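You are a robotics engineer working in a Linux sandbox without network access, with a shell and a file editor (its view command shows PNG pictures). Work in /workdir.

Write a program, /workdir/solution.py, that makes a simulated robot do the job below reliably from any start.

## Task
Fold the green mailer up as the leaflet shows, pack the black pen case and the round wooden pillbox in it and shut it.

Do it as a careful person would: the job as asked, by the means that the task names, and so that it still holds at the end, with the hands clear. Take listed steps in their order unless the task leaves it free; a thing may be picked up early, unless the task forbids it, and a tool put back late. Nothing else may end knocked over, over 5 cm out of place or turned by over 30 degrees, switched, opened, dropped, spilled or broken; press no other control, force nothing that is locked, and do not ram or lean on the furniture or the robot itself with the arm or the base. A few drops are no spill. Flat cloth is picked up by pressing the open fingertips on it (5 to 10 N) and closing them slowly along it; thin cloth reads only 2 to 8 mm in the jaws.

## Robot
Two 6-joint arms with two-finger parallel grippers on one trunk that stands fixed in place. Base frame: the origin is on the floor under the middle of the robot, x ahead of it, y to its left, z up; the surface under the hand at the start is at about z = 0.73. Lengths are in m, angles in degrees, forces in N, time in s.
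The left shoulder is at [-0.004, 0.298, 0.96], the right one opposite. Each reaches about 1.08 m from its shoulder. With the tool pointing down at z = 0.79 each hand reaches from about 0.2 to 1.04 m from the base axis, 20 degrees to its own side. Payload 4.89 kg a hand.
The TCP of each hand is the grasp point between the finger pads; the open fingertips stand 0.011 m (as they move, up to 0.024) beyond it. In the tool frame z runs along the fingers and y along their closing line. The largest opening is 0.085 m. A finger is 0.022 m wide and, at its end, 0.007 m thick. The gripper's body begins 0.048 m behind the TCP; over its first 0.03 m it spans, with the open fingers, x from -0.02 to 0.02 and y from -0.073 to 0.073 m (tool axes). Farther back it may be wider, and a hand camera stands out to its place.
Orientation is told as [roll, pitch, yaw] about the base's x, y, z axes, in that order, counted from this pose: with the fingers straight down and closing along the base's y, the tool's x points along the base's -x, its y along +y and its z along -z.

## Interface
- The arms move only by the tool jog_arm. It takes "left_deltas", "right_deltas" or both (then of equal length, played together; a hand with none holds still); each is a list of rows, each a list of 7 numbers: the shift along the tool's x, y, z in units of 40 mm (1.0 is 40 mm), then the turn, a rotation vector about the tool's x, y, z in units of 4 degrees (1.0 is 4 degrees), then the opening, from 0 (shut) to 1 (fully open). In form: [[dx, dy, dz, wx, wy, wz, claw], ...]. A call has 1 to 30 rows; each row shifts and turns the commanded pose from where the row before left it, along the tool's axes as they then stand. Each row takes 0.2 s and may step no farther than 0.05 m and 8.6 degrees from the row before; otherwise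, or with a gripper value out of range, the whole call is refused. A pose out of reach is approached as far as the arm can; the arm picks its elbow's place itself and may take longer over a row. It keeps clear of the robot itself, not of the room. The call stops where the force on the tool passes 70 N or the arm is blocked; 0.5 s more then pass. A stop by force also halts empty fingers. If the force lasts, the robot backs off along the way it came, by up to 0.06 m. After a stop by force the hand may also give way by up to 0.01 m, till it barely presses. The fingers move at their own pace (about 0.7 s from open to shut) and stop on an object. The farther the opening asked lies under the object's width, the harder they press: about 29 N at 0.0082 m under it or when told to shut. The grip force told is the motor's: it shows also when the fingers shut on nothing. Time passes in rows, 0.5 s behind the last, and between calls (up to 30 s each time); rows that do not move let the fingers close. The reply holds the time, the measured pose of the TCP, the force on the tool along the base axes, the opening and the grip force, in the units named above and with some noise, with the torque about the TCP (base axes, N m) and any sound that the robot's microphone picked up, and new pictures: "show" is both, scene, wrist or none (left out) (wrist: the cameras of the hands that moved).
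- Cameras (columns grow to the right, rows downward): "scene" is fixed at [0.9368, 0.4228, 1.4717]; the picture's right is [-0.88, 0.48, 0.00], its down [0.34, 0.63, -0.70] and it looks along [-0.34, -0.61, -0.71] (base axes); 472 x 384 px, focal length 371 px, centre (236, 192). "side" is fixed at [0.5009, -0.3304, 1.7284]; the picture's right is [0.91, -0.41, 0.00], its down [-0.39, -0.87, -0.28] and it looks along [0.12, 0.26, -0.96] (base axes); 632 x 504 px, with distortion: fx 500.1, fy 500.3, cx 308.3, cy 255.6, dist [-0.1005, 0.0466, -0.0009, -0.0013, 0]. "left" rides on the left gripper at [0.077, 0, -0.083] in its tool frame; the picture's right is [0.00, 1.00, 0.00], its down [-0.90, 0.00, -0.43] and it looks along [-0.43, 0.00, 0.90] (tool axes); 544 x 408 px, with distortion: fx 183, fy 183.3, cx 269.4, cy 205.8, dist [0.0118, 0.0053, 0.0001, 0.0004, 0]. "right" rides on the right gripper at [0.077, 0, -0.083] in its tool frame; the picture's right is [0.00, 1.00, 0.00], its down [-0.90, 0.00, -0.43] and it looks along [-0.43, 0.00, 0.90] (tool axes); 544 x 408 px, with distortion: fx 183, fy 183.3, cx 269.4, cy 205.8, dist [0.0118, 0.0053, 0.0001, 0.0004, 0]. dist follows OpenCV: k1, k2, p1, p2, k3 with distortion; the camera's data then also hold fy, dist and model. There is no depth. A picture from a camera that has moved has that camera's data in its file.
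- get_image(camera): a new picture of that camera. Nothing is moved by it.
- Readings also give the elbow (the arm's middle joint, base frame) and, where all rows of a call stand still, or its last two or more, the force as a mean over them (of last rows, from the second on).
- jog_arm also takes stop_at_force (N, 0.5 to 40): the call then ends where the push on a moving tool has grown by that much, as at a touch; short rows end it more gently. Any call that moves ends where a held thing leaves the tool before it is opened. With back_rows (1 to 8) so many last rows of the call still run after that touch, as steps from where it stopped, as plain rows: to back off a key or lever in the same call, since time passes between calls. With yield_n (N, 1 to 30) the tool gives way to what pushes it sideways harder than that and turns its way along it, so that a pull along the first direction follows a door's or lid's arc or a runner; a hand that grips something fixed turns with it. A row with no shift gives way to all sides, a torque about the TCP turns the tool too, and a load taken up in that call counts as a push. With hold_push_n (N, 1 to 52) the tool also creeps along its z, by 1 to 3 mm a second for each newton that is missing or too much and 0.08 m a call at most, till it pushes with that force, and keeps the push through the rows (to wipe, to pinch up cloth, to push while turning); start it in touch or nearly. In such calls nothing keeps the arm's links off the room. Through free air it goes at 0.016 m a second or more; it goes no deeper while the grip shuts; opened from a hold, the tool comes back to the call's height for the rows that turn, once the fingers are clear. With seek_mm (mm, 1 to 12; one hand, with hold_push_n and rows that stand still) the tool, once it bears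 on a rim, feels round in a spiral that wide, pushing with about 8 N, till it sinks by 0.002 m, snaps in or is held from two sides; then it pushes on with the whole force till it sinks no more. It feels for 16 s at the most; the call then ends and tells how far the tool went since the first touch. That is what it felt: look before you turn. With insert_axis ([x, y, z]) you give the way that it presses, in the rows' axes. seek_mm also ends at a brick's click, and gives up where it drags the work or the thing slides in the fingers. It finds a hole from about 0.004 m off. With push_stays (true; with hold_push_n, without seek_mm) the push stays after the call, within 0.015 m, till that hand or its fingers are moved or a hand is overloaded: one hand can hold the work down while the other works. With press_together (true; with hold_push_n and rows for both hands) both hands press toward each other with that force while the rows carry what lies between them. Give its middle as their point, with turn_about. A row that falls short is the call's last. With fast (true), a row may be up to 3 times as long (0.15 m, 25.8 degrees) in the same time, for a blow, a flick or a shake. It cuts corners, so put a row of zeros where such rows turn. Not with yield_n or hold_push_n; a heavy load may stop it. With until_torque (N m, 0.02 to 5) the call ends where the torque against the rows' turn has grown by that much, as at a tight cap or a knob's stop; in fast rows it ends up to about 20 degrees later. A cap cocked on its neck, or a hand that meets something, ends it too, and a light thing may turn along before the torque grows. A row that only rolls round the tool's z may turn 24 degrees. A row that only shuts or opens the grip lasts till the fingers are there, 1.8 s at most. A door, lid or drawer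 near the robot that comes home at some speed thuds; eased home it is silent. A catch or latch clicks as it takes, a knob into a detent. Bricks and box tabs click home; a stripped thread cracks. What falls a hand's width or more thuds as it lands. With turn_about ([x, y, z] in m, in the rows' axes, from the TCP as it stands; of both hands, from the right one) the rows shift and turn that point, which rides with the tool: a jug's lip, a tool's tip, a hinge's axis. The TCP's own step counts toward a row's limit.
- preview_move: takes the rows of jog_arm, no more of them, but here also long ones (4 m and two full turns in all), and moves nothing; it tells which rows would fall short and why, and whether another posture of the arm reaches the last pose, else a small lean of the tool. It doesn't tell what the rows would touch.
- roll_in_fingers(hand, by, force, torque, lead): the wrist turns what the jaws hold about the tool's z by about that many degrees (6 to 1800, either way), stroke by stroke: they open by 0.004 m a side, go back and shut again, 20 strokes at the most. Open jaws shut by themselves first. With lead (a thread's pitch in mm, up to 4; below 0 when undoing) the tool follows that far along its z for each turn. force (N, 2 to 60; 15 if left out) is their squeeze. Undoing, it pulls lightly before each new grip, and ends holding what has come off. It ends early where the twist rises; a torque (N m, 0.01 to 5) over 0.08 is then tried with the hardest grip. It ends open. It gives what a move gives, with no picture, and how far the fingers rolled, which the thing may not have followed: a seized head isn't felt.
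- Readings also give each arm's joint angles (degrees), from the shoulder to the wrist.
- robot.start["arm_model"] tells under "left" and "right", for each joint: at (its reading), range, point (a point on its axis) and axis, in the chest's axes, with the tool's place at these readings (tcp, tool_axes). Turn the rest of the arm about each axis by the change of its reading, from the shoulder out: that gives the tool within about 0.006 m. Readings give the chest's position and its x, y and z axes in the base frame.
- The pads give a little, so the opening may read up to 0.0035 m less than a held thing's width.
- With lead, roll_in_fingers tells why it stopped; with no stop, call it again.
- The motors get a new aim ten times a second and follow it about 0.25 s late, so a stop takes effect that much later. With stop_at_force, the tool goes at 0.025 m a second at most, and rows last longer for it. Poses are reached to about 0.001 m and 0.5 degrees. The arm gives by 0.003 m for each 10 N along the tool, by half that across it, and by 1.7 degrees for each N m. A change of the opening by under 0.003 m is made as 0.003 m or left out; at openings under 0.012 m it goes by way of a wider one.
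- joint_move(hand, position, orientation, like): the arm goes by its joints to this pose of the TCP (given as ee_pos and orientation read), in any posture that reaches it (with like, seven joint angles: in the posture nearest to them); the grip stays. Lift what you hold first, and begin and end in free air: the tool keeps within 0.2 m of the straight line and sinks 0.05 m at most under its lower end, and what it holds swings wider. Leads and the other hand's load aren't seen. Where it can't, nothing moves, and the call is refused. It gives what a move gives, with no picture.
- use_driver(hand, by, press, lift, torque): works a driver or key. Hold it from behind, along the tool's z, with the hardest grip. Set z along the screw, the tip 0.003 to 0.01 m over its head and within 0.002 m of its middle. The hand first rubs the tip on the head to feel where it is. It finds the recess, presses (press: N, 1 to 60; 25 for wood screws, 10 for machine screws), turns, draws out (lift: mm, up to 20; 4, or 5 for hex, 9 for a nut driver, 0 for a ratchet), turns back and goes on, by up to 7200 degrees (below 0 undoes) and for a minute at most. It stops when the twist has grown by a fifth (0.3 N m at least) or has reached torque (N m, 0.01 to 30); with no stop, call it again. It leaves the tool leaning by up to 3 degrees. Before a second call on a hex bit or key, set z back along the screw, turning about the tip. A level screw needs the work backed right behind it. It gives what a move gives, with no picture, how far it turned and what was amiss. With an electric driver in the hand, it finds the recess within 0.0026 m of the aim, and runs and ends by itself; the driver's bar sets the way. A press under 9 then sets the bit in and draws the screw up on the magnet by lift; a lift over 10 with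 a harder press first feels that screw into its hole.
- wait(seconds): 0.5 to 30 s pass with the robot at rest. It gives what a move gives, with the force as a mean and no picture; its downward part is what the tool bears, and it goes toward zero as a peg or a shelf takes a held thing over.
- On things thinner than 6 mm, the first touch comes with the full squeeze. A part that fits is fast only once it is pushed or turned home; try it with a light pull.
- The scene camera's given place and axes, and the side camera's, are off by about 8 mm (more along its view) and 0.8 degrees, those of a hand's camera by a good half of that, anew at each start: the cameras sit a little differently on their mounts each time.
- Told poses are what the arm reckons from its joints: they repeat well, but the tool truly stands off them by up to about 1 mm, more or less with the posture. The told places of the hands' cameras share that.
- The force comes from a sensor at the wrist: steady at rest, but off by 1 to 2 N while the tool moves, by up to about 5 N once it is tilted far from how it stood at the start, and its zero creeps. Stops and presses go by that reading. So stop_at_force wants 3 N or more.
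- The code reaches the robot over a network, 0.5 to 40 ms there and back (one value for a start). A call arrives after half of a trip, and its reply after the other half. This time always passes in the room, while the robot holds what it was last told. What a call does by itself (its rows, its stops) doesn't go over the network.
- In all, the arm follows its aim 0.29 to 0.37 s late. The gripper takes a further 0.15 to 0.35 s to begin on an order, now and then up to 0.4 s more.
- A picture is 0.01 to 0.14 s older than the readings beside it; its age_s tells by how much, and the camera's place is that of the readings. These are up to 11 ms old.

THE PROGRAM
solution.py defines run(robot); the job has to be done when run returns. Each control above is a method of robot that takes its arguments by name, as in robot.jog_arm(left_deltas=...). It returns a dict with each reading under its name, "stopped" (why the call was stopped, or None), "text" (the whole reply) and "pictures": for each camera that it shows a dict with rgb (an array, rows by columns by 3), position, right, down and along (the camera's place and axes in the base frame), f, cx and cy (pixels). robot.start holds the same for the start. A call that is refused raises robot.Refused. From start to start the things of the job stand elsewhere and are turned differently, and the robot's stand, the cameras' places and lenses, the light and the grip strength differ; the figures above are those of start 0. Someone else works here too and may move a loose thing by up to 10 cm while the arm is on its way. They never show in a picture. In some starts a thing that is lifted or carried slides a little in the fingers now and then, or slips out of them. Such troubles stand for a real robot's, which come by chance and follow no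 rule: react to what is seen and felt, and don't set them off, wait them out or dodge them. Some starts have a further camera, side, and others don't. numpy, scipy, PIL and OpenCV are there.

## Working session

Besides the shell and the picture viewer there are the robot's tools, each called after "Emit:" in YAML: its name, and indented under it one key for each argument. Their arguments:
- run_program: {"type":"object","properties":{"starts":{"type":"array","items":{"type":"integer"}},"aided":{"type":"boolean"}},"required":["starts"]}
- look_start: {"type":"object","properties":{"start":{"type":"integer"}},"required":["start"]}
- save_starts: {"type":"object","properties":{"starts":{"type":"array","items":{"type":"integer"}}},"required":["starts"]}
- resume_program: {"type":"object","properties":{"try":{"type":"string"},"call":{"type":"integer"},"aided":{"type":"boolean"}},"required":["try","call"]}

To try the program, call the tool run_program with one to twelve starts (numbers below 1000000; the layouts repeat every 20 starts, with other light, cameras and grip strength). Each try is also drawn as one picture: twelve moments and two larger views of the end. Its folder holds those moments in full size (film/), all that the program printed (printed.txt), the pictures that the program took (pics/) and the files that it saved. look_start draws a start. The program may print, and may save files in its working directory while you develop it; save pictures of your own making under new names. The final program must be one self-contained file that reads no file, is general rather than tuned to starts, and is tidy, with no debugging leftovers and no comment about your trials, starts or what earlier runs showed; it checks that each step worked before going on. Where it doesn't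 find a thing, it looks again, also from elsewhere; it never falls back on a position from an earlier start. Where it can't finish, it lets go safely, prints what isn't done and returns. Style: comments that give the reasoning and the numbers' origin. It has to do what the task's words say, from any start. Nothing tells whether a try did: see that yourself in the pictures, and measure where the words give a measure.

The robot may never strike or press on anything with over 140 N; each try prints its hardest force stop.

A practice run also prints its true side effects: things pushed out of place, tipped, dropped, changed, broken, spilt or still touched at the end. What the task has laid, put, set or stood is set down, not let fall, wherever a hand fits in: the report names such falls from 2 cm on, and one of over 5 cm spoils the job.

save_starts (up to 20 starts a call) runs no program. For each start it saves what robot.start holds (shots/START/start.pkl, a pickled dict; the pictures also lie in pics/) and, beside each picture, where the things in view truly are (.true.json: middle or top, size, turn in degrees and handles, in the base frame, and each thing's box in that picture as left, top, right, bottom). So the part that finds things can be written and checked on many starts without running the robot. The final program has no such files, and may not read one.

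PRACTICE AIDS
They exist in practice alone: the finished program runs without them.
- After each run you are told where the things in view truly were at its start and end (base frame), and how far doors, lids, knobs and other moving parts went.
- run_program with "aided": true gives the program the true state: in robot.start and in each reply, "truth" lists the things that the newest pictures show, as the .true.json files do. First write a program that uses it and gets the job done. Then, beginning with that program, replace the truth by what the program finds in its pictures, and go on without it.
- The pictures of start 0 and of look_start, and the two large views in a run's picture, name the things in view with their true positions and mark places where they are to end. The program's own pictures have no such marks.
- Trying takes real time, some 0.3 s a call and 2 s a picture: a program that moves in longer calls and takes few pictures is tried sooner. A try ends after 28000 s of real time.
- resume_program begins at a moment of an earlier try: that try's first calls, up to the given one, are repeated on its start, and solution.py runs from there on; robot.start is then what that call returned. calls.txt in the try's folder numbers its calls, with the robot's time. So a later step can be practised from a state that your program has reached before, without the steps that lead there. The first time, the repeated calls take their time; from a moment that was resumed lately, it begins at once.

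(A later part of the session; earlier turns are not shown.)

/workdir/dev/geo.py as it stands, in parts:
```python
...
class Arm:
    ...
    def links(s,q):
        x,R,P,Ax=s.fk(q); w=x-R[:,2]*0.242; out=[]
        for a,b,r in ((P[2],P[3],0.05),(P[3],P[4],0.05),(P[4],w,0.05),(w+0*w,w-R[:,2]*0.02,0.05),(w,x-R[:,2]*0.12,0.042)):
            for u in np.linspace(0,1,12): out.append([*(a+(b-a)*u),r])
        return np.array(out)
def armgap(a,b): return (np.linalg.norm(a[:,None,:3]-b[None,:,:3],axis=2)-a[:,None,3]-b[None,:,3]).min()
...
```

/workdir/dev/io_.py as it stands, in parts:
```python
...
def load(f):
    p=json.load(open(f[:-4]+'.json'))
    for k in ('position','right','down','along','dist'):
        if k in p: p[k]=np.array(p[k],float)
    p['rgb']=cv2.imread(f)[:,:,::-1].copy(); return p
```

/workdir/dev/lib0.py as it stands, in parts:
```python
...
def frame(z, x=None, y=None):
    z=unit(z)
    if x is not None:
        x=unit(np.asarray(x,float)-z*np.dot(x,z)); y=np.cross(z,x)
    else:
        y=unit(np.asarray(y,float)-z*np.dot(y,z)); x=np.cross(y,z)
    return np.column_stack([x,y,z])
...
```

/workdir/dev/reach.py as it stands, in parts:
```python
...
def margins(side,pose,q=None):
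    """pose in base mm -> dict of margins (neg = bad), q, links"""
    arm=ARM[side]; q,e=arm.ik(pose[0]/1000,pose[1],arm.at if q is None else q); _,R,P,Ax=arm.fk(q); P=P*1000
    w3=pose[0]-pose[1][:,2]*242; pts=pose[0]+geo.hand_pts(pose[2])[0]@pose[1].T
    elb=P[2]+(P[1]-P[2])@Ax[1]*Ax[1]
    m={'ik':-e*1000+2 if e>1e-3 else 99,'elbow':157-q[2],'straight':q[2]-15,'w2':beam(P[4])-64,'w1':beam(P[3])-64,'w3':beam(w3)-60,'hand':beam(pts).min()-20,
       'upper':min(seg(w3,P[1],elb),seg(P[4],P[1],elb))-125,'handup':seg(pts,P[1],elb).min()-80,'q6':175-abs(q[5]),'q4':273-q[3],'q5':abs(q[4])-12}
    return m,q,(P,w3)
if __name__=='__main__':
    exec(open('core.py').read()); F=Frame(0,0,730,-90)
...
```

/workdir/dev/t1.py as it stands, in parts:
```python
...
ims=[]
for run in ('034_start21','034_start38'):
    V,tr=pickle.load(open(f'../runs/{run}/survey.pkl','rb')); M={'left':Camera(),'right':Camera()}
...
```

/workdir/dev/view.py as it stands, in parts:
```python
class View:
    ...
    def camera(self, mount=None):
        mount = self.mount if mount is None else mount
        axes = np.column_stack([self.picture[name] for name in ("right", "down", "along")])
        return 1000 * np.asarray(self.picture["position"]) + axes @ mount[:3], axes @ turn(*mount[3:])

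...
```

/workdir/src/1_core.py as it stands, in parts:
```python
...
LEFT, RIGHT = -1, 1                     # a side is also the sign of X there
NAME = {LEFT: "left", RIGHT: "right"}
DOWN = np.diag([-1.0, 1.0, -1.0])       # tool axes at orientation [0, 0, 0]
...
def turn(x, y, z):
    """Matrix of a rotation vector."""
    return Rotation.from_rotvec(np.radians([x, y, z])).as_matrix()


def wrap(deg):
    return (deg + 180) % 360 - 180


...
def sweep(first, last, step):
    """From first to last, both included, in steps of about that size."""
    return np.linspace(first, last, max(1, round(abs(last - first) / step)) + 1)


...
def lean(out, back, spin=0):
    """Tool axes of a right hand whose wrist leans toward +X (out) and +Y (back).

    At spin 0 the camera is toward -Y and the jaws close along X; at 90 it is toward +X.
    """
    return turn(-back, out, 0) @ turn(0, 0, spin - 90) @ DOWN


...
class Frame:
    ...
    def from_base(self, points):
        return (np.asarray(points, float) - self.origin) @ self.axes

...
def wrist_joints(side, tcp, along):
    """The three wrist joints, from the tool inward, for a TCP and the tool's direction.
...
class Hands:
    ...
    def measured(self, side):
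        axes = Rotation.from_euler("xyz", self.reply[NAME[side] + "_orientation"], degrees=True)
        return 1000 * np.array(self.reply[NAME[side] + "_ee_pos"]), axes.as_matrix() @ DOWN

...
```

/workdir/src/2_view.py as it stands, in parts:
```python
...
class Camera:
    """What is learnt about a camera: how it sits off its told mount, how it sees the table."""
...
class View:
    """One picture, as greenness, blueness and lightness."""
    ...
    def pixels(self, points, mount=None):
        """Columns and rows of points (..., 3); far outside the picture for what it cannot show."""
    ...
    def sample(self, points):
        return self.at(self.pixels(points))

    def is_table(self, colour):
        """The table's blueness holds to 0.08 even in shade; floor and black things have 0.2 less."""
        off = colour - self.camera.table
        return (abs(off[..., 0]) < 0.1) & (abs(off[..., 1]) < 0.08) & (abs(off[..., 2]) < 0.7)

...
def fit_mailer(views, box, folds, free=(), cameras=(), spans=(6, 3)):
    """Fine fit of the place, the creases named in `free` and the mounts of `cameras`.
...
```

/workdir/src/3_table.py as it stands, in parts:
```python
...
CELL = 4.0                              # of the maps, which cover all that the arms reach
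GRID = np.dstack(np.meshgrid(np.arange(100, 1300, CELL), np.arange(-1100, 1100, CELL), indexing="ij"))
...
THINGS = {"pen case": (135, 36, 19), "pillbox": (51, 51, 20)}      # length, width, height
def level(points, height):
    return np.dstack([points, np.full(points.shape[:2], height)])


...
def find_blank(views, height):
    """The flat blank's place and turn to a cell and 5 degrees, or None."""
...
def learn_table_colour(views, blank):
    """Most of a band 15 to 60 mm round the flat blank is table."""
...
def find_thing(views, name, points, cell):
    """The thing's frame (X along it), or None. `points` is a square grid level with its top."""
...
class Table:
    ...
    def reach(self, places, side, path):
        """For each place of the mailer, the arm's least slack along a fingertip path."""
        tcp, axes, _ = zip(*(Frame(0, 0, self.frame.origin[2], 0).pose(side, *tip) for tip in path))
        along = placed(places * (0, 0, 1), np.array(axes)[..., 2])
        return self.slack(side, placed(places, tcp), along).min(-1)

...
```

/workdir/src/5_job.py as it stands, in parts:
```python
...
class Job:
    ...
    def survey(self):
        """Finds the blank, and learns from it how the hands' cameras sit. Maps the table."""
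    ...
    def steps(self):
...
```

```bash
        self.folds, self.things = {}, {}
        self.opener = self.creaser = RIGHT

    # ---- moving

    def go(self, side, *path, **options):
        return self.hands.move({side: [self.box.pose(side, *tip) for tip in path]}, **options)

    def reachable(self, side, pose):
        """The pose, shifted level by as little as gives the arm some slack."""
        shifts = level(np.dstack(np.meshgrid(*[sweep(-300, 300, 10)] * 2)), 0).reshape(-1, 3)
        tcp, along = pose[0] + shifts, pose[1][:, 2]
        slack = self.table.slack(side, tcp, along) if self.table else arm_slack(side, wrist_joints(side, tcp, along))
        return tcp[np.argmin(np.linalg.norm(shifts, axis=1) + 10 * lack(slack, 25))], *pose[1:]

    def station(self, frame, tip, sides=NAME):
        """Takes the hands to mirrored places from which to look."""
        self.hands.move({side: [self.reachable(side, frame.pose(side, *tip))] for side in sides})

    def home(self, *sides):
        self.station(self.box, HOME, sides or NAME)

    def press(self, side, tip, depth=12):
        """The arm gives, so 12 mm too deep holds the card down with about 22 N."""
        self.go(side, tip.shifted(z=60), tip.shifted(z=6))
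        self.go(side, tip.shifted(z=-depth), step=6)

    # ---- looking

    def views(self, sides=NAME):
        self.hands.wait(0.5)            # pictures are up to 0.14 s older than their camera's place
        return [View(self.robot.get_image(camera=NAME[side])["pictures"][NAME[side]], self.cameras[side],
                     self.hands.opening(side)) for side in sides]

    def look(self, *free, sides=NAME):
        """Measures where the mailer is and how far the creases named are folded."""
        views = self.views(sides)
        box, folds = search_mailer(views, self.box, self.folds, free)
        self.box, self.folds, self.agreement = fit_mailer(views, box, folds, free, spans=(9, 5, 3))
        return views

    def survey(self):
        """Finds the blank, and learns from it how the hands' cameras sit. Maps the table."""
        views = [View(picture, Camera(), 85 if name in NAME.values() else None)
                 for name, picture in self.robot.start["pictures"].items()]
        height = 730.0                  # as the task states; it is felt below
        self.box = find_blank(views, height) or Frame(620, 0, height, -90)
        for _ in range(3):
            middle = self.box.to_base(MIDDLE)
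            stand, views = Frame(*middle, bearing(middle) - 90), []
            # Turning the hands about their axes tells a camera's error from the blank's place.
            for x, y, spin in ((230, -50, -45), (170, -50, 10), (160, -20, 90)):
                self.station(stand, Tip((x, y, 260), lean(0, 0, spin)))
                views += self.views()
            box = find_blank(views, height)
            if box:
                learn_table_colour(views, box)
                self.box, _, self.agreement = fit_mailer(views, box, {}, (), self.cameras.values(), (14, 8, 4, 3))
                if self.agreement > 0.8:
                    break
        else:
            raise Failed("the flat mailer was not found")
        self.table = Table(views, self.box)
        self.things = {name: find_thing(views, name, level(GRID, height + THINGS[name][2]), CELL) for name in THINGS}

    def over_blank(self):
        self.station(Frame(*self.box.to_base(MIDDLE), self.table.frame.yaw), HOME.shifted(y=-50))
        self.look()

    # ---- sliding the flat blank

    def plan_edge_place(self):
        """Where along the edge, and with which hands, the front and back walls are creased."""
        # The front wall overhangs by 33 mm: room for a finger, with the base still well on the table.
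        places = self.table.places(sweep(*self.table.ends, 10), 88, 0)
        distance = np.linalg.norm(places[:, :2] - self.box.origin[:2], axis=1)
        reach = self.table.reach
        options = []
        for opener, creaser in ((RIGHT, RIGHT), (LEFT, LEFT), (RIGHT, LEFT), (LEFT, RIGHT)):
            slack = np.min([reach(places, opener, HOOK_IN + TIP_UP), reach(places, -opener, [HOLD_BACK, HOLD_BASE]),
                            reach(places, creaser, FRONT_OVER + BACK_UP + BACK_OVER),
                            np.max([reach(places, -creaser, [tip]) for tip in HOLD_SIDE], 0)], 0)
            cost = lack(self.table.gap(places, footprint({})), 45) + lack(slack, 40) + 10 * lack(slack, 5)
            cost += 0.1 * distance + 30 * (opener != creaser) + 5 * (opener == LEFT)
            options.append((cost.min(), opener, creaser, tuple(places[cost.argmin()])))
        _, self.opener, self.creaser, place = min(options)
        return self.box.moved_to(place)

    def plan_stroke(self, route):
        """Two fingers that slide the blank along as much of the route as they can: {side: poses}."""
        spots = level(np.dstack(np.meshgrid(sweep(-210, 210, 30), sweep(-90, 270, 30))), BOARD).reshape(-1, 3)
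        card = cv2.erode(stamp(outlines(ORIGIN, {}), CELL), np.ones((13, 13)))
        spots = spots[card[tuple(np.int32((spots[:, :2].T + 340) / CELL))] > 0]
        tracks = placed(route, spots) + self.box.origin[2] * UP
        axes, usable = {}, {}
        for side in NAME:
            # Each hand leans toward its own shoulder: it reaches farther and leaves the other room.
            away = bearing(tracks.mean((0, 1)) - shoulder(side))
            axes[side] = turn(20 * sin(away), -20 * cos(away), 0) @ DOWN
            slack = self.table.slack(side, tracks - 24 * axes[side][:, 2], axes[side][:, 2])
            usable[side] = (slack > 10) & (self.table.inside(tracks) > 20)
        apart = tracks[:, :, None, 1] - tracks[:, None, :, 1]
        rows = np.cumprod(usable[LEFT][:, :, None] & usable[RIGHT][:, None] & (apart > 170), 0).sum(0)
        off_middle = np.linalg.norm(spots - MIDDLE, axis=1)
        score = rows + np.minimum(apart.min(0), 240) / 1000 - np.maximum.outer(off_middle, off_middle) / 3000
        pair = np.unravel_index(score.argmax(), score.shape)
        if rows[pair] < 2:
            raise Failed("the hands cannot reach the blank")
        return {side: [(touching(point, UP, axes[side]) - 24 * axes[side][:, 2], axes[side], 0)
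                       for point in tracks[:rows[pair], spot]] for side, spot in zip((LEFT, RIGHT), pair)}

    def bring_to_edge(self):
        """Card cannot be pinched off the table, so the front wall is slid out over the edge."""
        goal = self.plan_edge_place()

        def raised(strokes, index, *heights):
            return {side: [(path[index][0] + height * UP, *path[index][1:]) for height in heights]
                    for side, path in strokes.items()}

        for _ in range(12):
            x, y, _ = goal.from_base(self.box.origin)
            if abs(x) < 12 and abs(y) < 3.5 and abs(wrap(self.box.yaw - goal.yaw)) < 1.5:
                return
            route, self.gap = self.table.route(self.box, goal, {})
            strokes, planned = self.plan_stroke(route), self.box
            self.hands.move(raised(strokes, 0, 130))
            self.look()
            if np.linalg.norm(self.box.place - planned.place) < 15:
                # 6 mm too deep is about 10 N a finger; the pads grip card better than the table does.
                self.hands.move(raised(strokes, 0, 25, 4, -6))
                self.hands.move({side: [(tcp - 6 * UP, *rest) for tcp, *rest in path] for side, path in strokes.items()})
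                self.hands.move(raised(strokes, -1, -6, 6, 60))
                self.box = self.box.moved_to(route[len(strokes[LEFT]) - 1])
            self.over_blank()
        raise Failed("the blank would not slide to the table's edge")

    # ---- front and back walls

    def start_back_crease(self):
        """Nothing gets under the lid, so the base is tipped up against the held back wall instead."""
        side = self.opener
        self.press(-side, HOLD_BACK)
        self.go(side, *HOOK_IN, *TIP_UP)
        self.hands.wait(4)
        self.go(side, *TIP_UP[-2:2:-1])
        self.go(-side, HOLD_BACK.shifted(z=6), HOLD_BACK.shifted(z=105))
        # Rocking the base back onto the table lifts the lid.
        self.go(side, *ROCK_DOWN)
        self.go(-side, HOLD_BASE.shifted(z=95))
        self.press(-side, HOLD_BASE)
        self.go(side, *HOOK_IN[1::-1])
        self.home(side)
        self.folds["back wall"] = 38
        self.look("back wall")

    def hold_side(self, side):
        tip = max(HOLD_SIDE, key=lambda tip: min(self.table.reach(self.box.place, side, [tip]), 30))
        self.press(side, tip)
        return tip

    def pinch_front(self, side, start):
        """Lifts the front wall to 60 degrees, where it lies along the fingers, and closes on it."""
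        self.go(side, *map(hook_lift, sweep(start, 60, 12)))
        grip = wall_grip(60)
        self.go(side, *(grip.shifted(*(opening / 2 - 1.5) * np.array([0, cos(30), sin(30)])).opened(opening)
                        for opening in (70, 50, 30, 12)), grip, grip)
        self.check_pinch(side, "front wall")

    def check_pinch(self, side, panel):
        if not BOARD - 2 < self.hands.opening(side) < BOARD + 2.5:
            raise Failed(f"the {panel} is not between the fingers")

    def release_front(self, side, first, last):
        """Follows the wall as it springs back, opening on the way."""
        angles = sweep(first, last, 8)
        path = [wall_grip(angle).opened(opening) for angle, opening in zip(angles, np.linspace(16, 30, len(angles)))]
        self.go(side, *path, path[-1].drawn_back(60))

    def crease_walls(self):
        """A crease keeps 0.6 of its deepest fold once held there, so both walls go to about 145."""
        side = self.opener
        self.go(side, *HOOK_IN)
        self.pinch_front(side, 0)
        self.go(-side, HOLD_BASE.shifted(10, 0, 25), Tip((110, 0, 60), lean(22, 0, 30)))
        hold = self.hold_side(-side)
        if side != self.creaser:        # that arm is too far off to lean over the box
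            self.go(side, *map(wall_grip, sweep(67, 99, 8)))
            self.hands.wait(3)
            self.release_front(side, 91, 60)
            leaving, hold = hold, self.hold_side(side)
            side = self.creaser
            self.go(side, leaving.shifted(z=6), leaving.shifted(z=110), hook_lift(35).shifted(0, -20, 70))
            self.pinch_front(side, 35)
        self.go(side, *FRONT_OVER)
        self.hands.wait(12)
        self.go(side, *map(front_press, sweep(141, 123, 9)))
        self.release_front(side, 115, 86)
        start = BACK_UP[0]
        self.go(side, Tip((170, 0, 120), lean(20, 0, 50)), Tip((180, 200, start.place[2]), start.axes),
                start.shifted(105), *BACK_UP)
        self.go(side, *BACK_OVER, step=25)
        self.hands.wait(12)
        self.go(side, *BACK_OVER[-2::-1], *BACK_UP[:-4:-1], step=25)
        self.go(side, BACK_UP[-3].shifted(z=60), Tip((150, 100, 270), HOME.axes))
        self.go(-side, hold.shifted(z=6), hold.shifted(z=120))
        self.home()
        self.folds.update({"front wall": 86, "back wall": 85})
        self.look("front wall", "back wall")

    # ---- holding and moving the box by its front wall

    def take_wall(self, side):
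        grip = wall_hold(self.folds["front wall"])
        self.go(side, BESIDE, grip.opened(36).drawn_back(70), grip.opened(36).drawn_back(35))
        if not self.go(side, grip.opened(36), stop_at_force=6):
            raise Failed("something is in the way of the fingers")
        self.go(side, grip, grip, grip)
        self.check_pinch(side, "front wall")
        return grip

    def leave_wall(self, side, grip):
        self.go(side, grip, *[grip.opened(30)] * 3, grip.opened(30).drawn_back(70), BESIDE)

    def make_room(self, work, room=0):
        """Slides the box, if need be, to where the arms reach the paths in `work` ({side: path})."""
        table, here = self.table, self.table.frame.from_base(self.box.origin)
        places = np.vstack([self.box.place, table.places(here[0] + sweep(-330, 330, 15), sweep(100, 250, 15), sweep(-105, 105, 15))])
        slack = np.min([table.reach(places, side, path) for side, path in work.items()], 0)
        gap = table.gap(places, footprint(self.folds))
        support = table.inside(placed(places, CORNERS["base"])).min(-1)
        change = np.linalg.norm(np.column_stack([places[:, :2] - self.box.origin[:2], 2 * wrap(places[:, 2] - self.box.yaw)]), axis=1)
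        cost = lack(slack, 40) + 10 * lack(slack, 8) + 2 * lack(gap, room + 10) + 10 * lack(support, 20) + 0.1 * change
        best = np.argmin(cost + 25 * (change > 0))
        self.why = slack[[0, best]], gap[[0, best]], support[[0, best]]
        if best == 0:
            return
        route, self.gap = table.route(self.box, self.box.moved_to(places[best]), self.folds)
        side = max(NAME, key=lambda side: table.reach(route, side, [wall_hold(self.folds["front wall"])]).min())
        grip = self.take_wall(side)
        self.station(self.box.moved_to(route[-1]), HOME.shifted(60, 0, 30), [-side])
        self.hands.move({side: [self.box.moved_to(place).pose(side, *grip) for place in route]})
        self.box = self.box.moved_to(route[-1])
        self.leave_wall(side, grip)
        self.home()
        self.look("front wall", "back wall")

    def finish(self, side, grip, folds, *free):
        """Lets go of the front wall and measures what the step has made."""
        self.leave_wall(side, grip)
        self.home()
        self.folds.update(folds)
        self.look(*free)

    # ---- ears, side walls, wings and flap

    def fold_ears(self, side):
        def paths():
            return [swing(lambda angle: ear_push(end, self.folds[wall], angle)) for end, wall in ((1, "back wall"), (-1, "front wall"))]

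        self.make_room({side: [tip for inward, _ in paths() for tip in inward], -side: [wall_hold(88)]})
        grip = self.take_wall(-side)
        (back, back_out), (front, front_out) = paths()
        near = back[0].shifted(25)
        self.go(side, Tip((220, 10, 110), near.axes), near.drawn_back(50), near, *back)
        self.hands.wait(2)
        self.go(side, *back_out, Tip((150, -50, 110), front[0].axes), front[0].shifted(z=70), *front)
        self.hands.wait(2)
        self.go(side, *front_out)
        self.home(side)
        ears = [f"{NAME[side]} {end} ear" for end in ("front", "back")]
        self.finish(-side, grip, dict.fromkeys(ears, 90), *ears, "front wall", "back wall")

    def right_back_wall(self, side):
        """Folding its ears presses the back wall outward, and a crease stays where it is pushed."""
        path = [*map(lid_push, sweep(52, 102, 7))]
        _, y, z = path[0].place
        self.go(side, Tip((190, y, 190), path[0].axes), Tip((110, y, z), path[0].axes), *path, *path[-2:-5:-1])
        self.go(side, path[-4].shifted(z=50), Tip((150, 100, 270), HOME.axes))
        self.home(side)

    def raise_side(self, side):
        under, rolling = side_lift(16, -32), [*map(roll, sweep(0, 150, 10))]
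        self.make_room({side: [under.shifted(32), *rolling], -side: [tipped(wall_hold(88), angle) for angle in (0, 22)]}, 20)
        grip = self.take_wall(-side)
        if self.folds["back wall"] < 83:
            self.right_back_wall(side)
        # Tipping the box lifts the flat side wall far enough for a finger to get under its edge.
        self.go(-side, *(tipped(grip, angle) for angle in (8, 15, 22)))
        self.go(side, Tip((200, -40, 130), under.axes), under.shifted(32, 0, 70), under.shifted(32, 0, -3),
                under.shifted(z=-3), side_lift(20, -32), side_lift(25, -32))
        self.go(-side, tipped(grip, 15), tipped(grip, 8), grip, grip.shifted(z=-3))
        self.go(side, *(side_lift(angle, np.interp(angle, [25, 70], [-32, -8])) for angle in sweep(33, 97, 8)))
        self.hands.wait(3)
        self.go(side, *map(side_lift, sweep(88, 40, 12)), side_lift(35).shifted(z=90))
        raising = [side_lift(angle, opening=62) for angle in sweep(40, 88, 12)]
        self.go(side, raising[0].shifted(15, 0, 80), raising[0].shifted(15), *raising)
        self.go(side, *rolling, step=12)
        # The tabs drag on the base for the last 15 degrees: a deep pinch, turned outward, gets them over.
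        for _ in range(4):
            self.go(side, astride(20, -4, 40, 84), astride(13, -10, 40, 89), *[astride(13, -10)] * 3,
                    *(astride(14 + i, 3 * i - 10) for i in range(1, 5)), astride(18), astride(18))
            if self.hands.opening(side) < 11.5:         # the double wall is 10 mm thick
                break
        # Sliding the pinch down clicks the tabs into their slots; a press on top squares the wall.
        self.hands.clicks = 0
        self.go(side, astride(-1), step=3)
        self.go(side, astride(9), *[astride(9, 0, 30)] * 3, astride(85, 0, 30), astride(85), astride(85), astride(72))
        self.go(side, astride(52), step=3)
        self.go(side, astride(90), Tip((170, -8, 130), HOME.axes))
        self.home(side)
        walls = {f"{NAME[side]} {name}": 90 for name in ("outer wall", "wall top", "inner wall")}
        self.finish(-side, grip, {**walls, "back wall": 88}, f"{NAME[side]} outer wall", "front wall", "back wall")

    def fold_wing(self, side):
        inward, outward = swing(wing_push)
        self.make_room({side: inward, -side: [wall_hold(88)]})
        grip = self.take_wall(-side)
        self.go(-side, grip.shifted(z=-3))
        self.go(side, Tip((200, inward[0].place[1], 150), inward[0].axes), inward[0].shifted(25), *inward)
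        self.hands.wait(2)
        self.go(side, *outward, BESIDE)
        self.home(side)
        self.finish(-side, grip, {NAME[side] + " wing": 90}, NAME[side] + " wing", "lid")

    def abler_side(self, path):
        """The right arm, unless only the left reaches the path well."""
        return max((RIGHT, LEFT), key=lambda side: min(self.table.reach(self.box.place, side, path), 40))

    def fold_flap(self):
        bending, around = [*map(flap_bend, sweep(0, 1, 0.08))], flap_bend(0).opened(70)
        side = self.abler_side(bending)
        self.make_room({side: [around.shifted(z=62), *bending], -side: [wall_hold(88)]})
        grip = self.take_wall(-side)
        self.go(-side, grip.shifted(z=-3))
        self.go(side, Tip((130, 50, 260), lean(10, 0, 90), 70), around.shifted(z=62), around, *[bending[0]] * 4)
        self.check_pinch(side, "flap")
        self.go(side, *bending)
        self.hands.wait(3)
        eased = flap_bend(0.57).opened(40)
        self.go(side, *map(flap_bend, sweep(0.92, 0.57, 0.08)), *[eased] * 3, eased.drawn_back(70))
        self.home(side)
        self.finish(-side, grip, {"lid": -19, "flap": 57}, "lid", "flap")

    # ---- packing

    def plan_grip(self, name, thing):
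        """The hand, its axes at the thing and its axes in the box, for a grip across the thing's width."""
        options = []
        yaws = thing.yaw + (np.array([0, 180]) if name == "pen case" else np.arange(0, 360, 15))
        for side, yaw, tilt in itertools.product((RIGHT, LEFT), yaws, (0, 7, 14, -7)):
            # A lean about the closing line adds reach and leaves the pads flat on the thing's sides.
            leaning = turn(0, -tilt, 0) @ DOWN
            axes = turn(0, 0, yaw) @ leaning
            stowed = turn(0, 0, 90 + 90 * side * (name == "pen case")) @ leaning
            tcp = thing.origin + np.outer((30, 150), UP)
            slack = min(self.table.slack(side, tcp, axes[:, 2]).min(),
                        self.table.slack(side, self.box.to_base((0, 0, 120)), self.box.axes @ stowed[:, 2]))
            wrist = abs(wrap(yaw - bearing(thing.origin - shoulder(side))))
            cost = 10 * lack(slack, 20) + abs(tilt) + 0.1 * wrist + 10 * lack(165, wrist) * 0 + 10 * lack(-wrist, -150) + 20 * (side == LEFT)
            options.append((cost, len(options), side, axes, stowed))
        return min(options)[2:]

    def over_thing(self, name):
        """Takes a hand over the thing and measures it from there."""
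        length, width, height = THINGS[name]
        for _ in range(4):
            thing = self.things[name]
            side, axes, stowed = self.plan_grip(name, thing)
            # The camera, which is 77 mm beside the fingers, comes to stand over the thing.
            hover = thing.origin + (height + 130) * UP - 60 * axes[:, 0], axes, width + 30
            self.hands.move({side: [self.reachable(side, hover)]})
            near = np.dstack(np.meshgrid(*[sweep(-190, 190, 1.5)] * 2)) + thing.origin[:2]
            self.things[name] = find_thing(self.views([side]), name, level(near, thing.origin[2] + height), 1.5)
            if self.things[name] and np.linalg.norm(self.things[name].origin - thing.origin) < 25:
                return self.plan_grip(name, self.things[name])
        raise Failed(f"the {name} was not found")

    def pack(self, name):
        length, width, height = THINGS[name]
        side, axes, stowed = self.over_thing(name)
        thing, depth = self.things[name], 6

        def at(origin, axes, up, opening):
            return origin + (up + depth) * UP - tip_length(width) * axes[:, 2], axes, opening

        self.hands.move({side: [at(thing.origin, axes, 25, width + 30)]})
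        self.hands.move({side: [at(thing.origin, axes, 0, width + 30)]}, stop_at_force=6)
        self.hands.move({side: [at(thing.origin, axes, 0, 0)] * 4})
        self.grip_width = self.hands.opening(side)
        y = 0 if name == "pen case" else -16

        def boxed(x, y, up, opening=0):
            return at(self.box.to_base((side * x, y, 0)), self.box.axes @ stowed, up, opening)

        self.hands.move({side: [at(thing.origin, axes, 30, 0), boxed(200, -45, 35), boxed(190, -45, 88), boxed(3, -45, 88),
                                boxed(3, y, 83), boxed(3, y, 20)]}, carrying=True)
        self.hands.move({side: [boxed(3, y, -4)]}, step=4, stop_at_force=4, carrying=True)
        tcp, axes, _ = self.hands.aim[side]
        self.hands.move({side: [(tcp, axes, width + 8)] * 3 + [(tcp + 30 * UP, axes, width + 8), boxed(3, -25, 88, width + 8)]})
        if name == "pen case":
            # The hand has no room beside the lid, so the case is pushed the last 33 mm to the back wall.
            axes = lean(0, 6)
            self.go(side, Tip((3, -35, 95), lean(0, 0, 45)), Tip((3, -36, 90), axes), Tip((3, -34, 11), axes))
            self.go(side, Tip((3, 1, 11), axes), step=8)
            self.go(side, Tip((3, -10, 11), axes), Tip((3, -30, 95), lean(0, 0)))
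        self.go(side, Tip((150, -50, 130), lean(10, 0)))
        self.home()
        views = self.look("lid", "flap")
        near = np.dstack(np.meshgrid(*[sweep(-130, 130, 1.5)] * 2)) + self.box.origin[:2]
        self.things[name] = find_thing(views, name, level(near, self.box.origin[2] + BOARD + height), 1.5)

    # ---- shutting

    def shut(self):
        side = self.abler_side(TUCK)
        self.make_room({side: TUCK + SHUT, -side: [HOLD_RIM]})
        self.go(-side, BESIDE, HOLD_RIM.shifted(30, 0, 60))
        self.press(-side, HOLD_RIM, 8)
        start = TUCK[0]
        self.go(side, Tip((130, 60, 265), lean(5, -15, 90), 50), Tip((0, start.place[1] + 20, 255), start.axes, 50),
                start.shifted(*25 * lid_axes(38)[1]), start)
        self.go(side, *TUCK, step=15)
        self.go(side, *SHUT, step=5)
        self.hands.wait(3)
        self.go(side, SHUT[-1].shifted(z=18), SHUT[-1].shifted(z=100))
        self.go(-side, HOLD_RIM.shifted(z=10), BESIDE)
        self.home()
        self.folds.update({"lid": 90, "flap": 90})
        self.look("lid")

    def steps(self):
        return [("find the mailer", self.survey),
                ("slide it to the table's edge", self.bring_to_edge),
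                ("start the back wall's crease", self.start_back_crease),
                ("fold up the front and back walls", self.crease_walls),
                ("fold in the right ears", lambda: self.fold_ears(RIGHT)),
                ("fold in the left ears", lambda: self.fold_ears(LEFT)),
                ("roll in the left wall", lambda: self.raise_side(LEFT)),
                ("roll in the right wall", lambda: self.raise_side(RIGHT)),
                ("fold the right wing", lambda: self.fold_wing(RIGHT)),
                ("fold the left wing", lambda: self.fold_wing(LEFT)),
                ("fold the flap", self.fold_flap),
                ("pack the pen case", lambda: self.pack("pen case")),
                ("pack the pillbox", lambda: self.pack("pillbox")),
                ("shut the lid", self.shut)]


def run(robot):
    job = Job(robot)
    for what, step in job.steps():
        step()
E
cat > /workdir/dev/hook.py <<'E'


# ======== dev hooks
import pickle, base64, zlib, traceback, json
np.set_printoptions(precision=1, suppress=True, linewidth=200)
SHORT={'front wall':'F','back wall':'B','lid':'lid','tuck flap':'flap','flap':'flap'}
for _s in ('left','right'):
    for _a,_b in (('front ear','fe'),('back ear','be'),('outer wall','out'),('wall top','top'),('inner wall','in'),('lid wing','wing'),('wing','wing')): SHORT[_s+' '+_a]=_b+_s[0].upper()
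TRUE={}; LOG=open('log.txt','w')
def log(*a): print(*a,file=LOG,flush=True)
class Spy:
    def __init__(s,r): s.r=r; s.start=r.start; s.n=0; s.Refused=r.Refused; s.note(r.start); s.pics=[]
    def note(s,r):
        T=r.get('truth') or []
        if isinstance(T,dict): T=T.get('things',[])
        for t in T:
            n=t['name'].replace('green mailer ','')
            if 'now' in t: TRUE[SHORT.get(n,n)]=t['now']
            elif t['name']=='green mailer': TRUE['base']=t
            elif 'pen' in n: TRUE['pen case']=t
            elif 'pill' in n: TRUE['pillbox']=t
        for line in r.get('text','').split('\n'):
            if s.n and line and not line.startswith(('left','right','chest','time_s','picture','truth')) and not r.get('pictures'): log(f'   >> {r.get("time_s")}',line[:110])
        return r
    def __getattr__(s,k):
        def f(**kw):
            s.n+=1; r=s.note(getattr(s.r,k)(**kw))
            if k=='jog_arm' and VERBOSE: log(f'      #{s.n} t={r["time_s"]:.1f} FL',np.array(r['left_wrist_force'])@(JOB.box.axes if JOB.box else np.eye(3)),'FR',np.array(r['right_wrist_force'])@(JOB.box.axes if JOB.box else np.eye(3)),f'o={1000*r["left_opening"]:.1f},{1000*r["right_opening"]:.1f}',traceback.extract_stack()[-4 if traceback.extract_stack()[-3].name=="go" else -3].line[:60])
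            return r
        return f
def report(job,tag,free=()):
    b=TRUE.get('base'); e=''
    if b: e=f"err={job.box.from_base(1000*np.array(b['centre']))[:2]} {wrap(b['yaw']-job.box.yaw):.1f} tilt={b['tilt']}"
    log(f"  [{tag}] t={job.hands.reply['time_s']:.0f} {job.box.place} q={getattr(job,'agreement',0):.2f} {e}",' '.join(f"{SHORT[n]}~{job.folds[n]:.0f}" for n in free),'|',' '.join(f'{k}={v:.0f}' for k,v in sorted(TRUE.items()) if isinstance(v,float) and abs(v)>1.5))
_look=Job.look
def _look2(self,*free,**kw):
    TRUE.clear(); before=(self.box,dict(self.folds)); v=_look(self,*free,**kw); report(self,'look',free)
    LOOKS.append((self.hands.reply['time_s'],[([c is w.camera for c in self.cameras.values()].index(True),w.picture) for w in v],[self.hands.opening(s) for s in NAME],before[0].place,before[1],free,dict(TRUE)))
    return v
Job.look=_look2; LOOKS=[]
def plain(o):
    if isinstance(o,Frame): return ('F',*o.origin.tolist(),float(o.yaw))
    return o
def state(job):
    t=job.table
    return dict(box=plain(job.box),folds=dict(job.folds),things={k:plain(v) for k,v in job.things.items()},roles=(job.opener,job.creaser),aim=job.hands.aim,
      cams={s:(c.mount,c.table) for s,c in job.cameras.items()},table=(plain(t.frame),t.ends,t.depth,np.int8(np.clip(t.gaps,-100,100))))
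def restore(job,d):
    F=lambda p:p and Frame(*p[1:])
    job.box=F(d['box']); job.folds=d['folds']; job.things={k:F(v) for k,v in d['things'].items()}; job.opener,job.creaser=d['roles']; job.hands.aim=d['aim']
    for s,(m,t) in d['cams'].items(): job.cameras[s].mount,job.cameras[s].table=m,t
    job.table=Table.__new__(Table); job.table.frame=F(d['table'][0]); job.table.ends,job.table.depth=d['table'][1:3]; job.table.gaps=np.float32(d['table'][3])
_steps=Job.steps
def _steps2(job):
    global JOB
    JOB=job; first=0; out=[]
    if RESUME: first,d=pickle.loads(zlib.decompress(base64.b64decode(RESUME))); restore(job,d)
    def wrapped(i,what,step):
        def f():
            log(i,what); job.why=job.gap=None; step()
            CK[i+1]=(job.robot.n,job.hands.reply['time_s'],state(job))
            if i==0: log('  table',job.table.frame.place,job.table.ends,round(job.table.depth),'mounts',*[c.mount for c in job.cameras.values()]); report(job,'survey')
            if job.why is not None or job.gap is not None: log('  why',job.why,'routegap',job.gap,'roles',job.opener,job.creaser)
            if i==0 or 'pack' in what:
                for n,F in job.things.items(): log('  ',n,F and (F.place if i==0 else (job.box.from_base(F.origin),round(F.yaw-job.box.yaw))),n in TRUE and (TRUE[n]['centre'] if i==0 else job.box.from_base(1000*np.array(TRUE[n]['centre'])),TRUE[n]['yaw'],TRUE[n]['tilt']))
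        return what,f
    return [wrapped(i,*s) for i,s in enumerate(_steps(job)) if first<=i<=LAST]
Job.steps=_steps2; CK={}
_run=run
def run(robot):
    try: _run(Spy(robot))
    except Exception as e: log(traceback.format_exc()); print('EXC',repr(e))
    pickle.dump(CK,open('ck.pkl','wb')); pickle.dump((LOOKS,{s:(c.mount,c.table) for s,c in JOB.cameras.items()}),open('looks.pkl','wb'))
E
cat > /workdir/dev/build.py <<'E'
#!/usr/bin/env python
# build.py [last=N] [resume=RUN:STEP] [v=1] | final
import sys,glob,pickle,zlib,base64,ast
a=dict(x.split('=') if '=' in x else (x,1) for x in sys.argv[1:])
s=''.join(open(f).read() for f in sorted(glob.glob('/workdir/src/[0-9]_*.py')))
if 'final' not in a:
    res=None
    if 'resume' in a:
        r,i=a['resume'].split(':'); d=glob.glob(f'/workdir/runs/{r}*')[0]; n,t,st=pickle.load(open(glob.glob(d+'/**/ck.pkl',recursive=True)[0],'rb'))[int(i)]
        res=base64.b64encode(zlib.compress(pickle.dumps((int(i),st)),9)).decode()
        print(d,n,[l.strip() for l in open(d+'/calls.txt') if abs(float(l.split()[1])-t)<0.4])
    s+=open('/workdir/dev/hook.py').read()+f"\nRESUME={res!r}\nLAST={a.get('last',99)}\nVERBOSE={a.get('v',0)}\n"
    if 'extra' in a: s+=open(a['extra']).read()
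ast.parse(s); open('/workdir/solution.py','w').write(s); print('built',len(s.split('\n')))
E
chmod +x /workdir/dev/build.py; cd /workdir; dev/build.py v=1; python -c "
exec(open('solution.py').read().split('# ======== dev')[0])"
```

```text
built 1344
```

```bash
cd /workdir; wc -l src/*.py dev/hook.py; cat > dev/dry.py <<'E'
# kinematic dry run: real survey pictures, then no vision; reports reach margins and hand/arm gaps per step
import pickle,sys,glob,time,traceback
sys.path.insert(0,'/workdir/dev'); import geo,reach
for f in sorted(glob.glob('/workdir/src/[0-9]_*.py')): exec(compile(open(f).read(),f,'exec'))
np.set_printoptions(precision=0,suppress=True,linewidth=200)
class Fake:
    def __init__(s,start,pics):
        s.start=start; s.pics=pics; s.t=0; s.P={}; s.bad={}; s.q={}
        for side,n in NAME.items(): s.P[side]=[1000*np.array(start[n+'_ee_pos']),Rotation.from_euler('xyz',start[n+'_orientation'],degrees=True).as_matrix()@DOWN,85]
    def reply(s):
        r={'stopped':None,'text':'click, click','time_s':s.t}
        for side,n in NAME.items():
            p,R,w=s.P[side]; r[n+'_ee_pos']=p/1000; r[n+'_orientation']=Rotation.from_matrix(R@DOWN).as_euler('xyz',degrees=True); r[n+'_opening']=max(w,s.held)/1000; r[n+'_wrist_force']=[0,0,0]
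        return r
    held=3
    def wait(s,seconds): s.t+=seconds; return s.reply()
    def get_image(s,camera): return {'pictures':{camera:s.pics[camera].pop(0)}}
    def note(s,k,v):
        if v<s.bad.get(k,(1e9,))[0]: s.bad[k]=(v,[f.lineno for f in traceback.extract_stack() if 'job' in f.filename][-2:])
    def jog_arm(s,left_deltas=None,right_deltas=None,**k):
        n=len(left_deltas or right_deltas); s.t+=0.2*n+0.5
        for i in range(n):
            for side,d in ((LEFT,left_deltas),(RIGHT,right_deltas)):
                if d:
                    p,R,w=s.P[side]; r=np.array(d[i]); assert np.linalg.norm(r[:3])*40<50 and np.linalg.norm(r[3:6])*4<8.6 and 0<=r[6]<=1
                    s.P[side]=[p+R@r[:3]*40,R@turn(*r[3:6]*4),r[6]*85]
            if i%2==0 or i==n-1:
                for side in NAME:
                    m,s.q[side],_=reach.margins(side,s.P[side],s.q.get(side)); j=min(m,key=m.get)
                    if m[j]<5: s.note(NAME[side][0]+j,m[j])
                    if job.table:
                        J=job.table.frame.from_base(wrist_joints(side,s.P[side][0],s.P[side][1][:,2])); v=job.table.ends[1]-64-J[:,0].max()
                        if v<20: s.note('wall',v)
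                if np.linalg.norm(s.P[1][0]-s.P[-1][0])<260:
                    g=geo.hh(s.P[1],s.P[-1])
                    if g<25: s.note('hh',g)
                g=1000*geo.armgap(reach.ARM[1].links(s.q[1]),reach.ARM[-1].links(s.q[-1]))
                if g<30: s.note('arms',g)
        return s.reply()
def dry(start,pics,upto=99):
    global job
    r=Fake(start,pics); job=Job(r)
    for i,(what,step) in enumerate(job.steps()):
        if i>upto: break
        job.why=job.gap=None; t=time.time(); r.bad={}
        if 'pack' in what: r.held=THINGS[what[9:]][1]
        step()
        if i==0:
            job.look=lambda *a,**k:[]; job.views=lambda *a:[]; things=dict(job.things)
            globals()['find_thing']=lambda v,n,*a:things[n]
        print(i,what[:22],f't={r.t:.0f} cpu={time.time()-t:.0f}',job.table.frame.from_base(job.box.origin)[:2],round(wrap(job.box.yaw-job.table.frame.yaw)),(job.opener,job.creaser,job.gap) if i==1 else (job.why if job.why else ''),' '.join(f'{k}:{v[0]:.0f}@{v[1]}' for k,v in r.bad.items()))
if __name__=='__main__':
    ft=find_thing
    for run,s in (('034_start21',1),('034_start38',18)):
        V,tr=pickle.load(open(f'/workdir/runs/{run}/survey.pkl','rb')); st=pickle.load(open(f'/workdir/shots/{s}/start.pkl','rb')); find_thing=ft
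        dry(st,{c:[v[c] for v in V[1:]] for c in ('left','right')})
E
time python dev/dry.py
```

```text
  205 src/1_core.py
  235 src/2_view.py
  160 src/3_table.py
  206 src/4_paths.py
  460 src/5_job.py
   73 dev/hook.py
 1339 total
0 find the mailer t=10 cpu=3 [ 67. 252.] -95  lik:-440@[62, 27] rik:-437@[62, 27]
1 slide it to the table' t=30 cpu=3 [64. 88.] 0 (1, 1, np.float32(16.0)) lik:-921@[76, 27] rik:-897@[135] lq6:5@[76, 27]
2 start the back wall's  t=56 cpu=1 [64. 88.] 0  lik:-273@[34, 16] rik:-395@[152, 16]
3 fold up the front and  t=119 cpu=2 [64. 88.] 0  rik:-424@[203, 16] lik:-433@[214, 16] rq6:3@[213, 16] lq6:5@[30, 27]
4 fold in the right ears t=149 cpu=2 [64. 88.] 0 (array([98., 98.]), array([108., 108.], dtype=float32), array([31., 31.])) lik:-379@[231, 16] rik:-215@[273, 16] rq6:0@[277, 16] lq6:5@[30, 27]
5 fold in the left ears t=180 cpu=1 [64. 88.] 0 (array([154., 154.]), array([108., 108.], dtype=float32), array([31., 31.])) lq6:1@[273, 16] rik:-476@[231, 16] lik:-123@[273, 16]Traceback (most recent call last):
  File "/workdir/dev/dry.py", line 56, in <module>
    dry(st,{c:[v[c] for v in V[1:]] for c in ('left','right')})
    ~~~^^^^^^^^^^^^^^^^^^^^^^^^^^^^^^^^^^^^^^^^^^^^^^^^^^^^^^^^
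  File "/workdir/dev/dry.py", line 47, in dry
    step()
    ~~~~^^
  File "/workdir/src/5_job.py", line 447, in <lambda>
    ("roll in the left wall", lambda: self.raise_side(LEFT)),
                                      ~~~~~~~~~~~~~~~^^^^^^
  File "/workdir/src/5_job.py", line 306, in raise_side
    self.go(side, *rolling, step=12)
    ~~~~~~~^^^^^^^^^^^^^^^^^^^^^^^^^
  File "/workdir/src/5_job.py", line 16, in go
    return self.hands.move({side: [self.box.pose(side, *tip) for tip in path]}, **options)
           ~~~~~~~~~~~~~~~^^^^^^^^^^^^^^^^^^^^^^^^^^^^^^^^^^^^^^^^^^^^^^^^^^^^^^^^^^^^^^^^
  File "/workdir/src/1_core.py", line 187, in move
    self.reply = self.robot.jog_arm(**rows, **options)
                 ~~~~~~~~~~~~~~~~~~^^^^^^^^^^^^^^^^^^^
  File "/workdir/dev/dry.py", line 25, in jog_arm
    p,R,w=s.P[side]; r=np.array(d[i]); assert np.linalg.norm(r[:3])*40<50 and np.linalg.norm(r[3:6])*4<8.6 and 0<=r[6]<=1
                                              ^^^^^^^^^^^^^^^^^^^^^^^^^^^^^^^^^^^^^^^^^^^^^^^^^^^^^^^^^^^^^^^^^^^^^^^^^^^
AssertionError

real	0m13.364s
user	0m12.882s
sys	0m1.581s
```

```bash
cd /workdir; sed -i 's/turn(0, 0, spin - 90) @ DOWN/turn(0, 0, spin + 90) @ DOWN/' src/1_core.py; time python dev/dry.py
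```

```text
0 find the mailer t=8 cpu=3 [ 67. 252.] -95  
1 slide it to the table' t=24 cpu=3 [64. 88.] 0 (1, 1, np.float32(16.0)) 
2 start the back wall's  t=51 cpu=0 [64. 88.] 0  
3 fold up the front and  t=113 cpu=0 [64. 88.] 0  
4 fold in the right ears t=144 cpu=0 [64. 88.] 0 (array([98., 98.]), array([108., 108.], dtype=float32), array([31., 31.])) 
5 fold in the left ears t=174 cpu=0 [64. 88.] 0 (array([154., 154.]), array([108., 108.], dtype=float32), array([31., 31.])) 
6 roll in the left wall t=214 cpu=1 [64. 88.] 0 (array([138., 138.]), array([108., 108.], dtype=float32), array([31., 31.])) 
7 roll in the right wall t=253 cpu=0 [64. 88.] 0 (array([96., 96.]), array([112., 112.], dtype=float32), array([31., 31.])) 
8 fold the right wing t=276 cpu=0 [64. 88.] 0 (array([136., 136.]), array([196., 196.], dtype=float32), array([31., 31.])) 
9 fold the left wing t=298 cpu=0 [64. 88.] 0 (array([154., 154.]), array([196., 196.], dtype=float32), array([31., 31.])) 
10 fold the flap t=324 cpu=0 [64. 88.] 0 (array([199., 199.]), array([244., 244.], dtype=float32), array([31., 31.])) 
11 pack the pen case t=350 cpu=0 [64. 88.] 0  rq6:1@[452, 404] rik:-902@[412, 16]
12 pack the pillbox t=365 cpu=0 [64. 88.] 0  
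13 shut the lid t=391 cpu=0 [64. 88.] 0 (array([169., 169.]), array([244., 244.], dtype=float32), array([31., 31.])) 
0 find the mailer t=8 cpu=3 [338. 161.] 129  
1 slide it to the table' t=33 cpu=3 [308.  88.] 0 (1, -1, np.float32(47.937996)) 
2 start the back wall's  t=60 cpu=0 [308.  88.] 0  
3 fold up the front and  t=137 cpu=0 [308.  88.] 0  
4 fold in the right ears t=182 cpu=2 [308. 130.] -45 (array([-149.,   81.]), array([ 54., 112.], dtype=float32), array([31., 24.])) 
5 fold in the left ears t=225 cpu=2 [308. 130.] -30 (array([-6., 41.]), array([112.,  61.], dtype=float32), array([24., 34.])) 
6 roll in the left wall t=264 cpu=1 [308. 130.] -30 (array([21., 21.]), array([61., 61.], dtype=float32), array([34., 34.])) 
7 roll in the right wall t=304 cpu=0 [308. 130.] -30 (array([62., 62.]), array([61., 61.], dtype=float32), array([34., 34.])) 
8 fold the right wing t=338 cpu=2 [308. 130.] -45 (array([-16.,  70.]), array([137., 143.], dtype=float32), array([34., 24.])) 
9 fold the left wing t=372 cpu=2 [308. 130.] -30 (array([11., 53.]), array([178., 184.], dtype=float32), array([24., 34.])) 
10 fold the flap t=399 cpu=0 [308. 130.] -30 (array([133., 133.]), array([184., 184.], dtype=float32), array([34., 34.])) Traceback (most recent call last):
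  File "/workdir/dev/dry.py", line 56, in <module>
    dry(st,{c:[v[c] for v in V[1:]] for c in ('left','right')})
    ~~~^^^^^^^^^^^^^^^^^^^^^^^^^^^^^^^^^^^^^^^^^^^^^^^^^^^^^^^^
  File "/workdir/dev/dry.py", line 47, in dry
    step()
    ~~~~^^
  File "/workdir/src/5_job.py", line 452, in <lambda>
    ("pack the pen case", lambda: self.pack("pen case")),
                                  ~~~~~~~~~^^^^^^^^^^^^
  File "/workdir/src/5_job.py", line 389, in pack
    side, axes, stowed = self.over_thing(name)
                         ~~~~~~~~~~~~~~~^^^^^^
  File "/workdir/src/5_job.py", line 377, in over_thing
    side, axes, stowed = self.plan_grip(name, thing)
                         ~~~~~~~~~~~~~~^^^^^^^^^^^^^
  File "/workdir/src/5_job.py", line 358, in plan_grip
    yaws = thing.yaw + (np.array([0, 180]) if name == "pen case" else np.arange(0, 360, 15))
           ^^^^^^^^^
AttributeError: 'NoneType' object has no attribute 'yaw'

real	0m25.254s
user	0m22.819s
sys	0m5.142s
```

```bash
cd /workdir; cat > dev/t2.py <<'E'
import pickle,sys,time,glob,json
for f in sorted(glob.glob('/workdir/src/[123]_*.py')): exec(open(f).read())
ims=[]
for run in ('034_start21','034_start38'):
    V,tr=pickle.load(open(f'../runs/{run}/survey.pkl','rb')); M={'left':Camera(),'right':Camera()}
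    views=[View(st[c],M[c],0) for st in V[1:] for c in st]
    b=find_blank(views,730); learn_table_colour(views,b)
    b,f,q=fit_mailer(views,b,{},cameras=list(M.values()),spans=(14,8,4,3))
    c=(np.array(tr['black pen case']['centre'])+tr['round wooden pillbox']['centre'])[:2]*500
    P=level(np.dstack(np.meshgrid(*[sweep(-170,170,2)]*2))+c,749); row=[]
    for v in views:
        if v.camera is M['right']:
            row.append(cv2.remap(v.picture['rgb'],np.float32(v.pixels(P)),None,1)[...,::-1])
            col=v.sample(P); o=col-v.camera.table
            row.append(np.uint8(np.dstack([v.is_table(col),(o[...,2]<-0.4)&(o[...,1]>-0.45),o[...,1]<-0.55])*255))
    ims.append(np.hstack(row))
    for n in THINGS: F=find_thing(views,n,level(GRID,749),CELL); print(n,F and F.place)
cv2.imwrite('/tmp/a.png',np.vstack(ims))
E
cd dev; python t2.py
```

```text
pen case [ 510. -468.   90.]
pillbox [ 668. -456.   90.]
pen case None
pillbox [962.  80. 180.]
```

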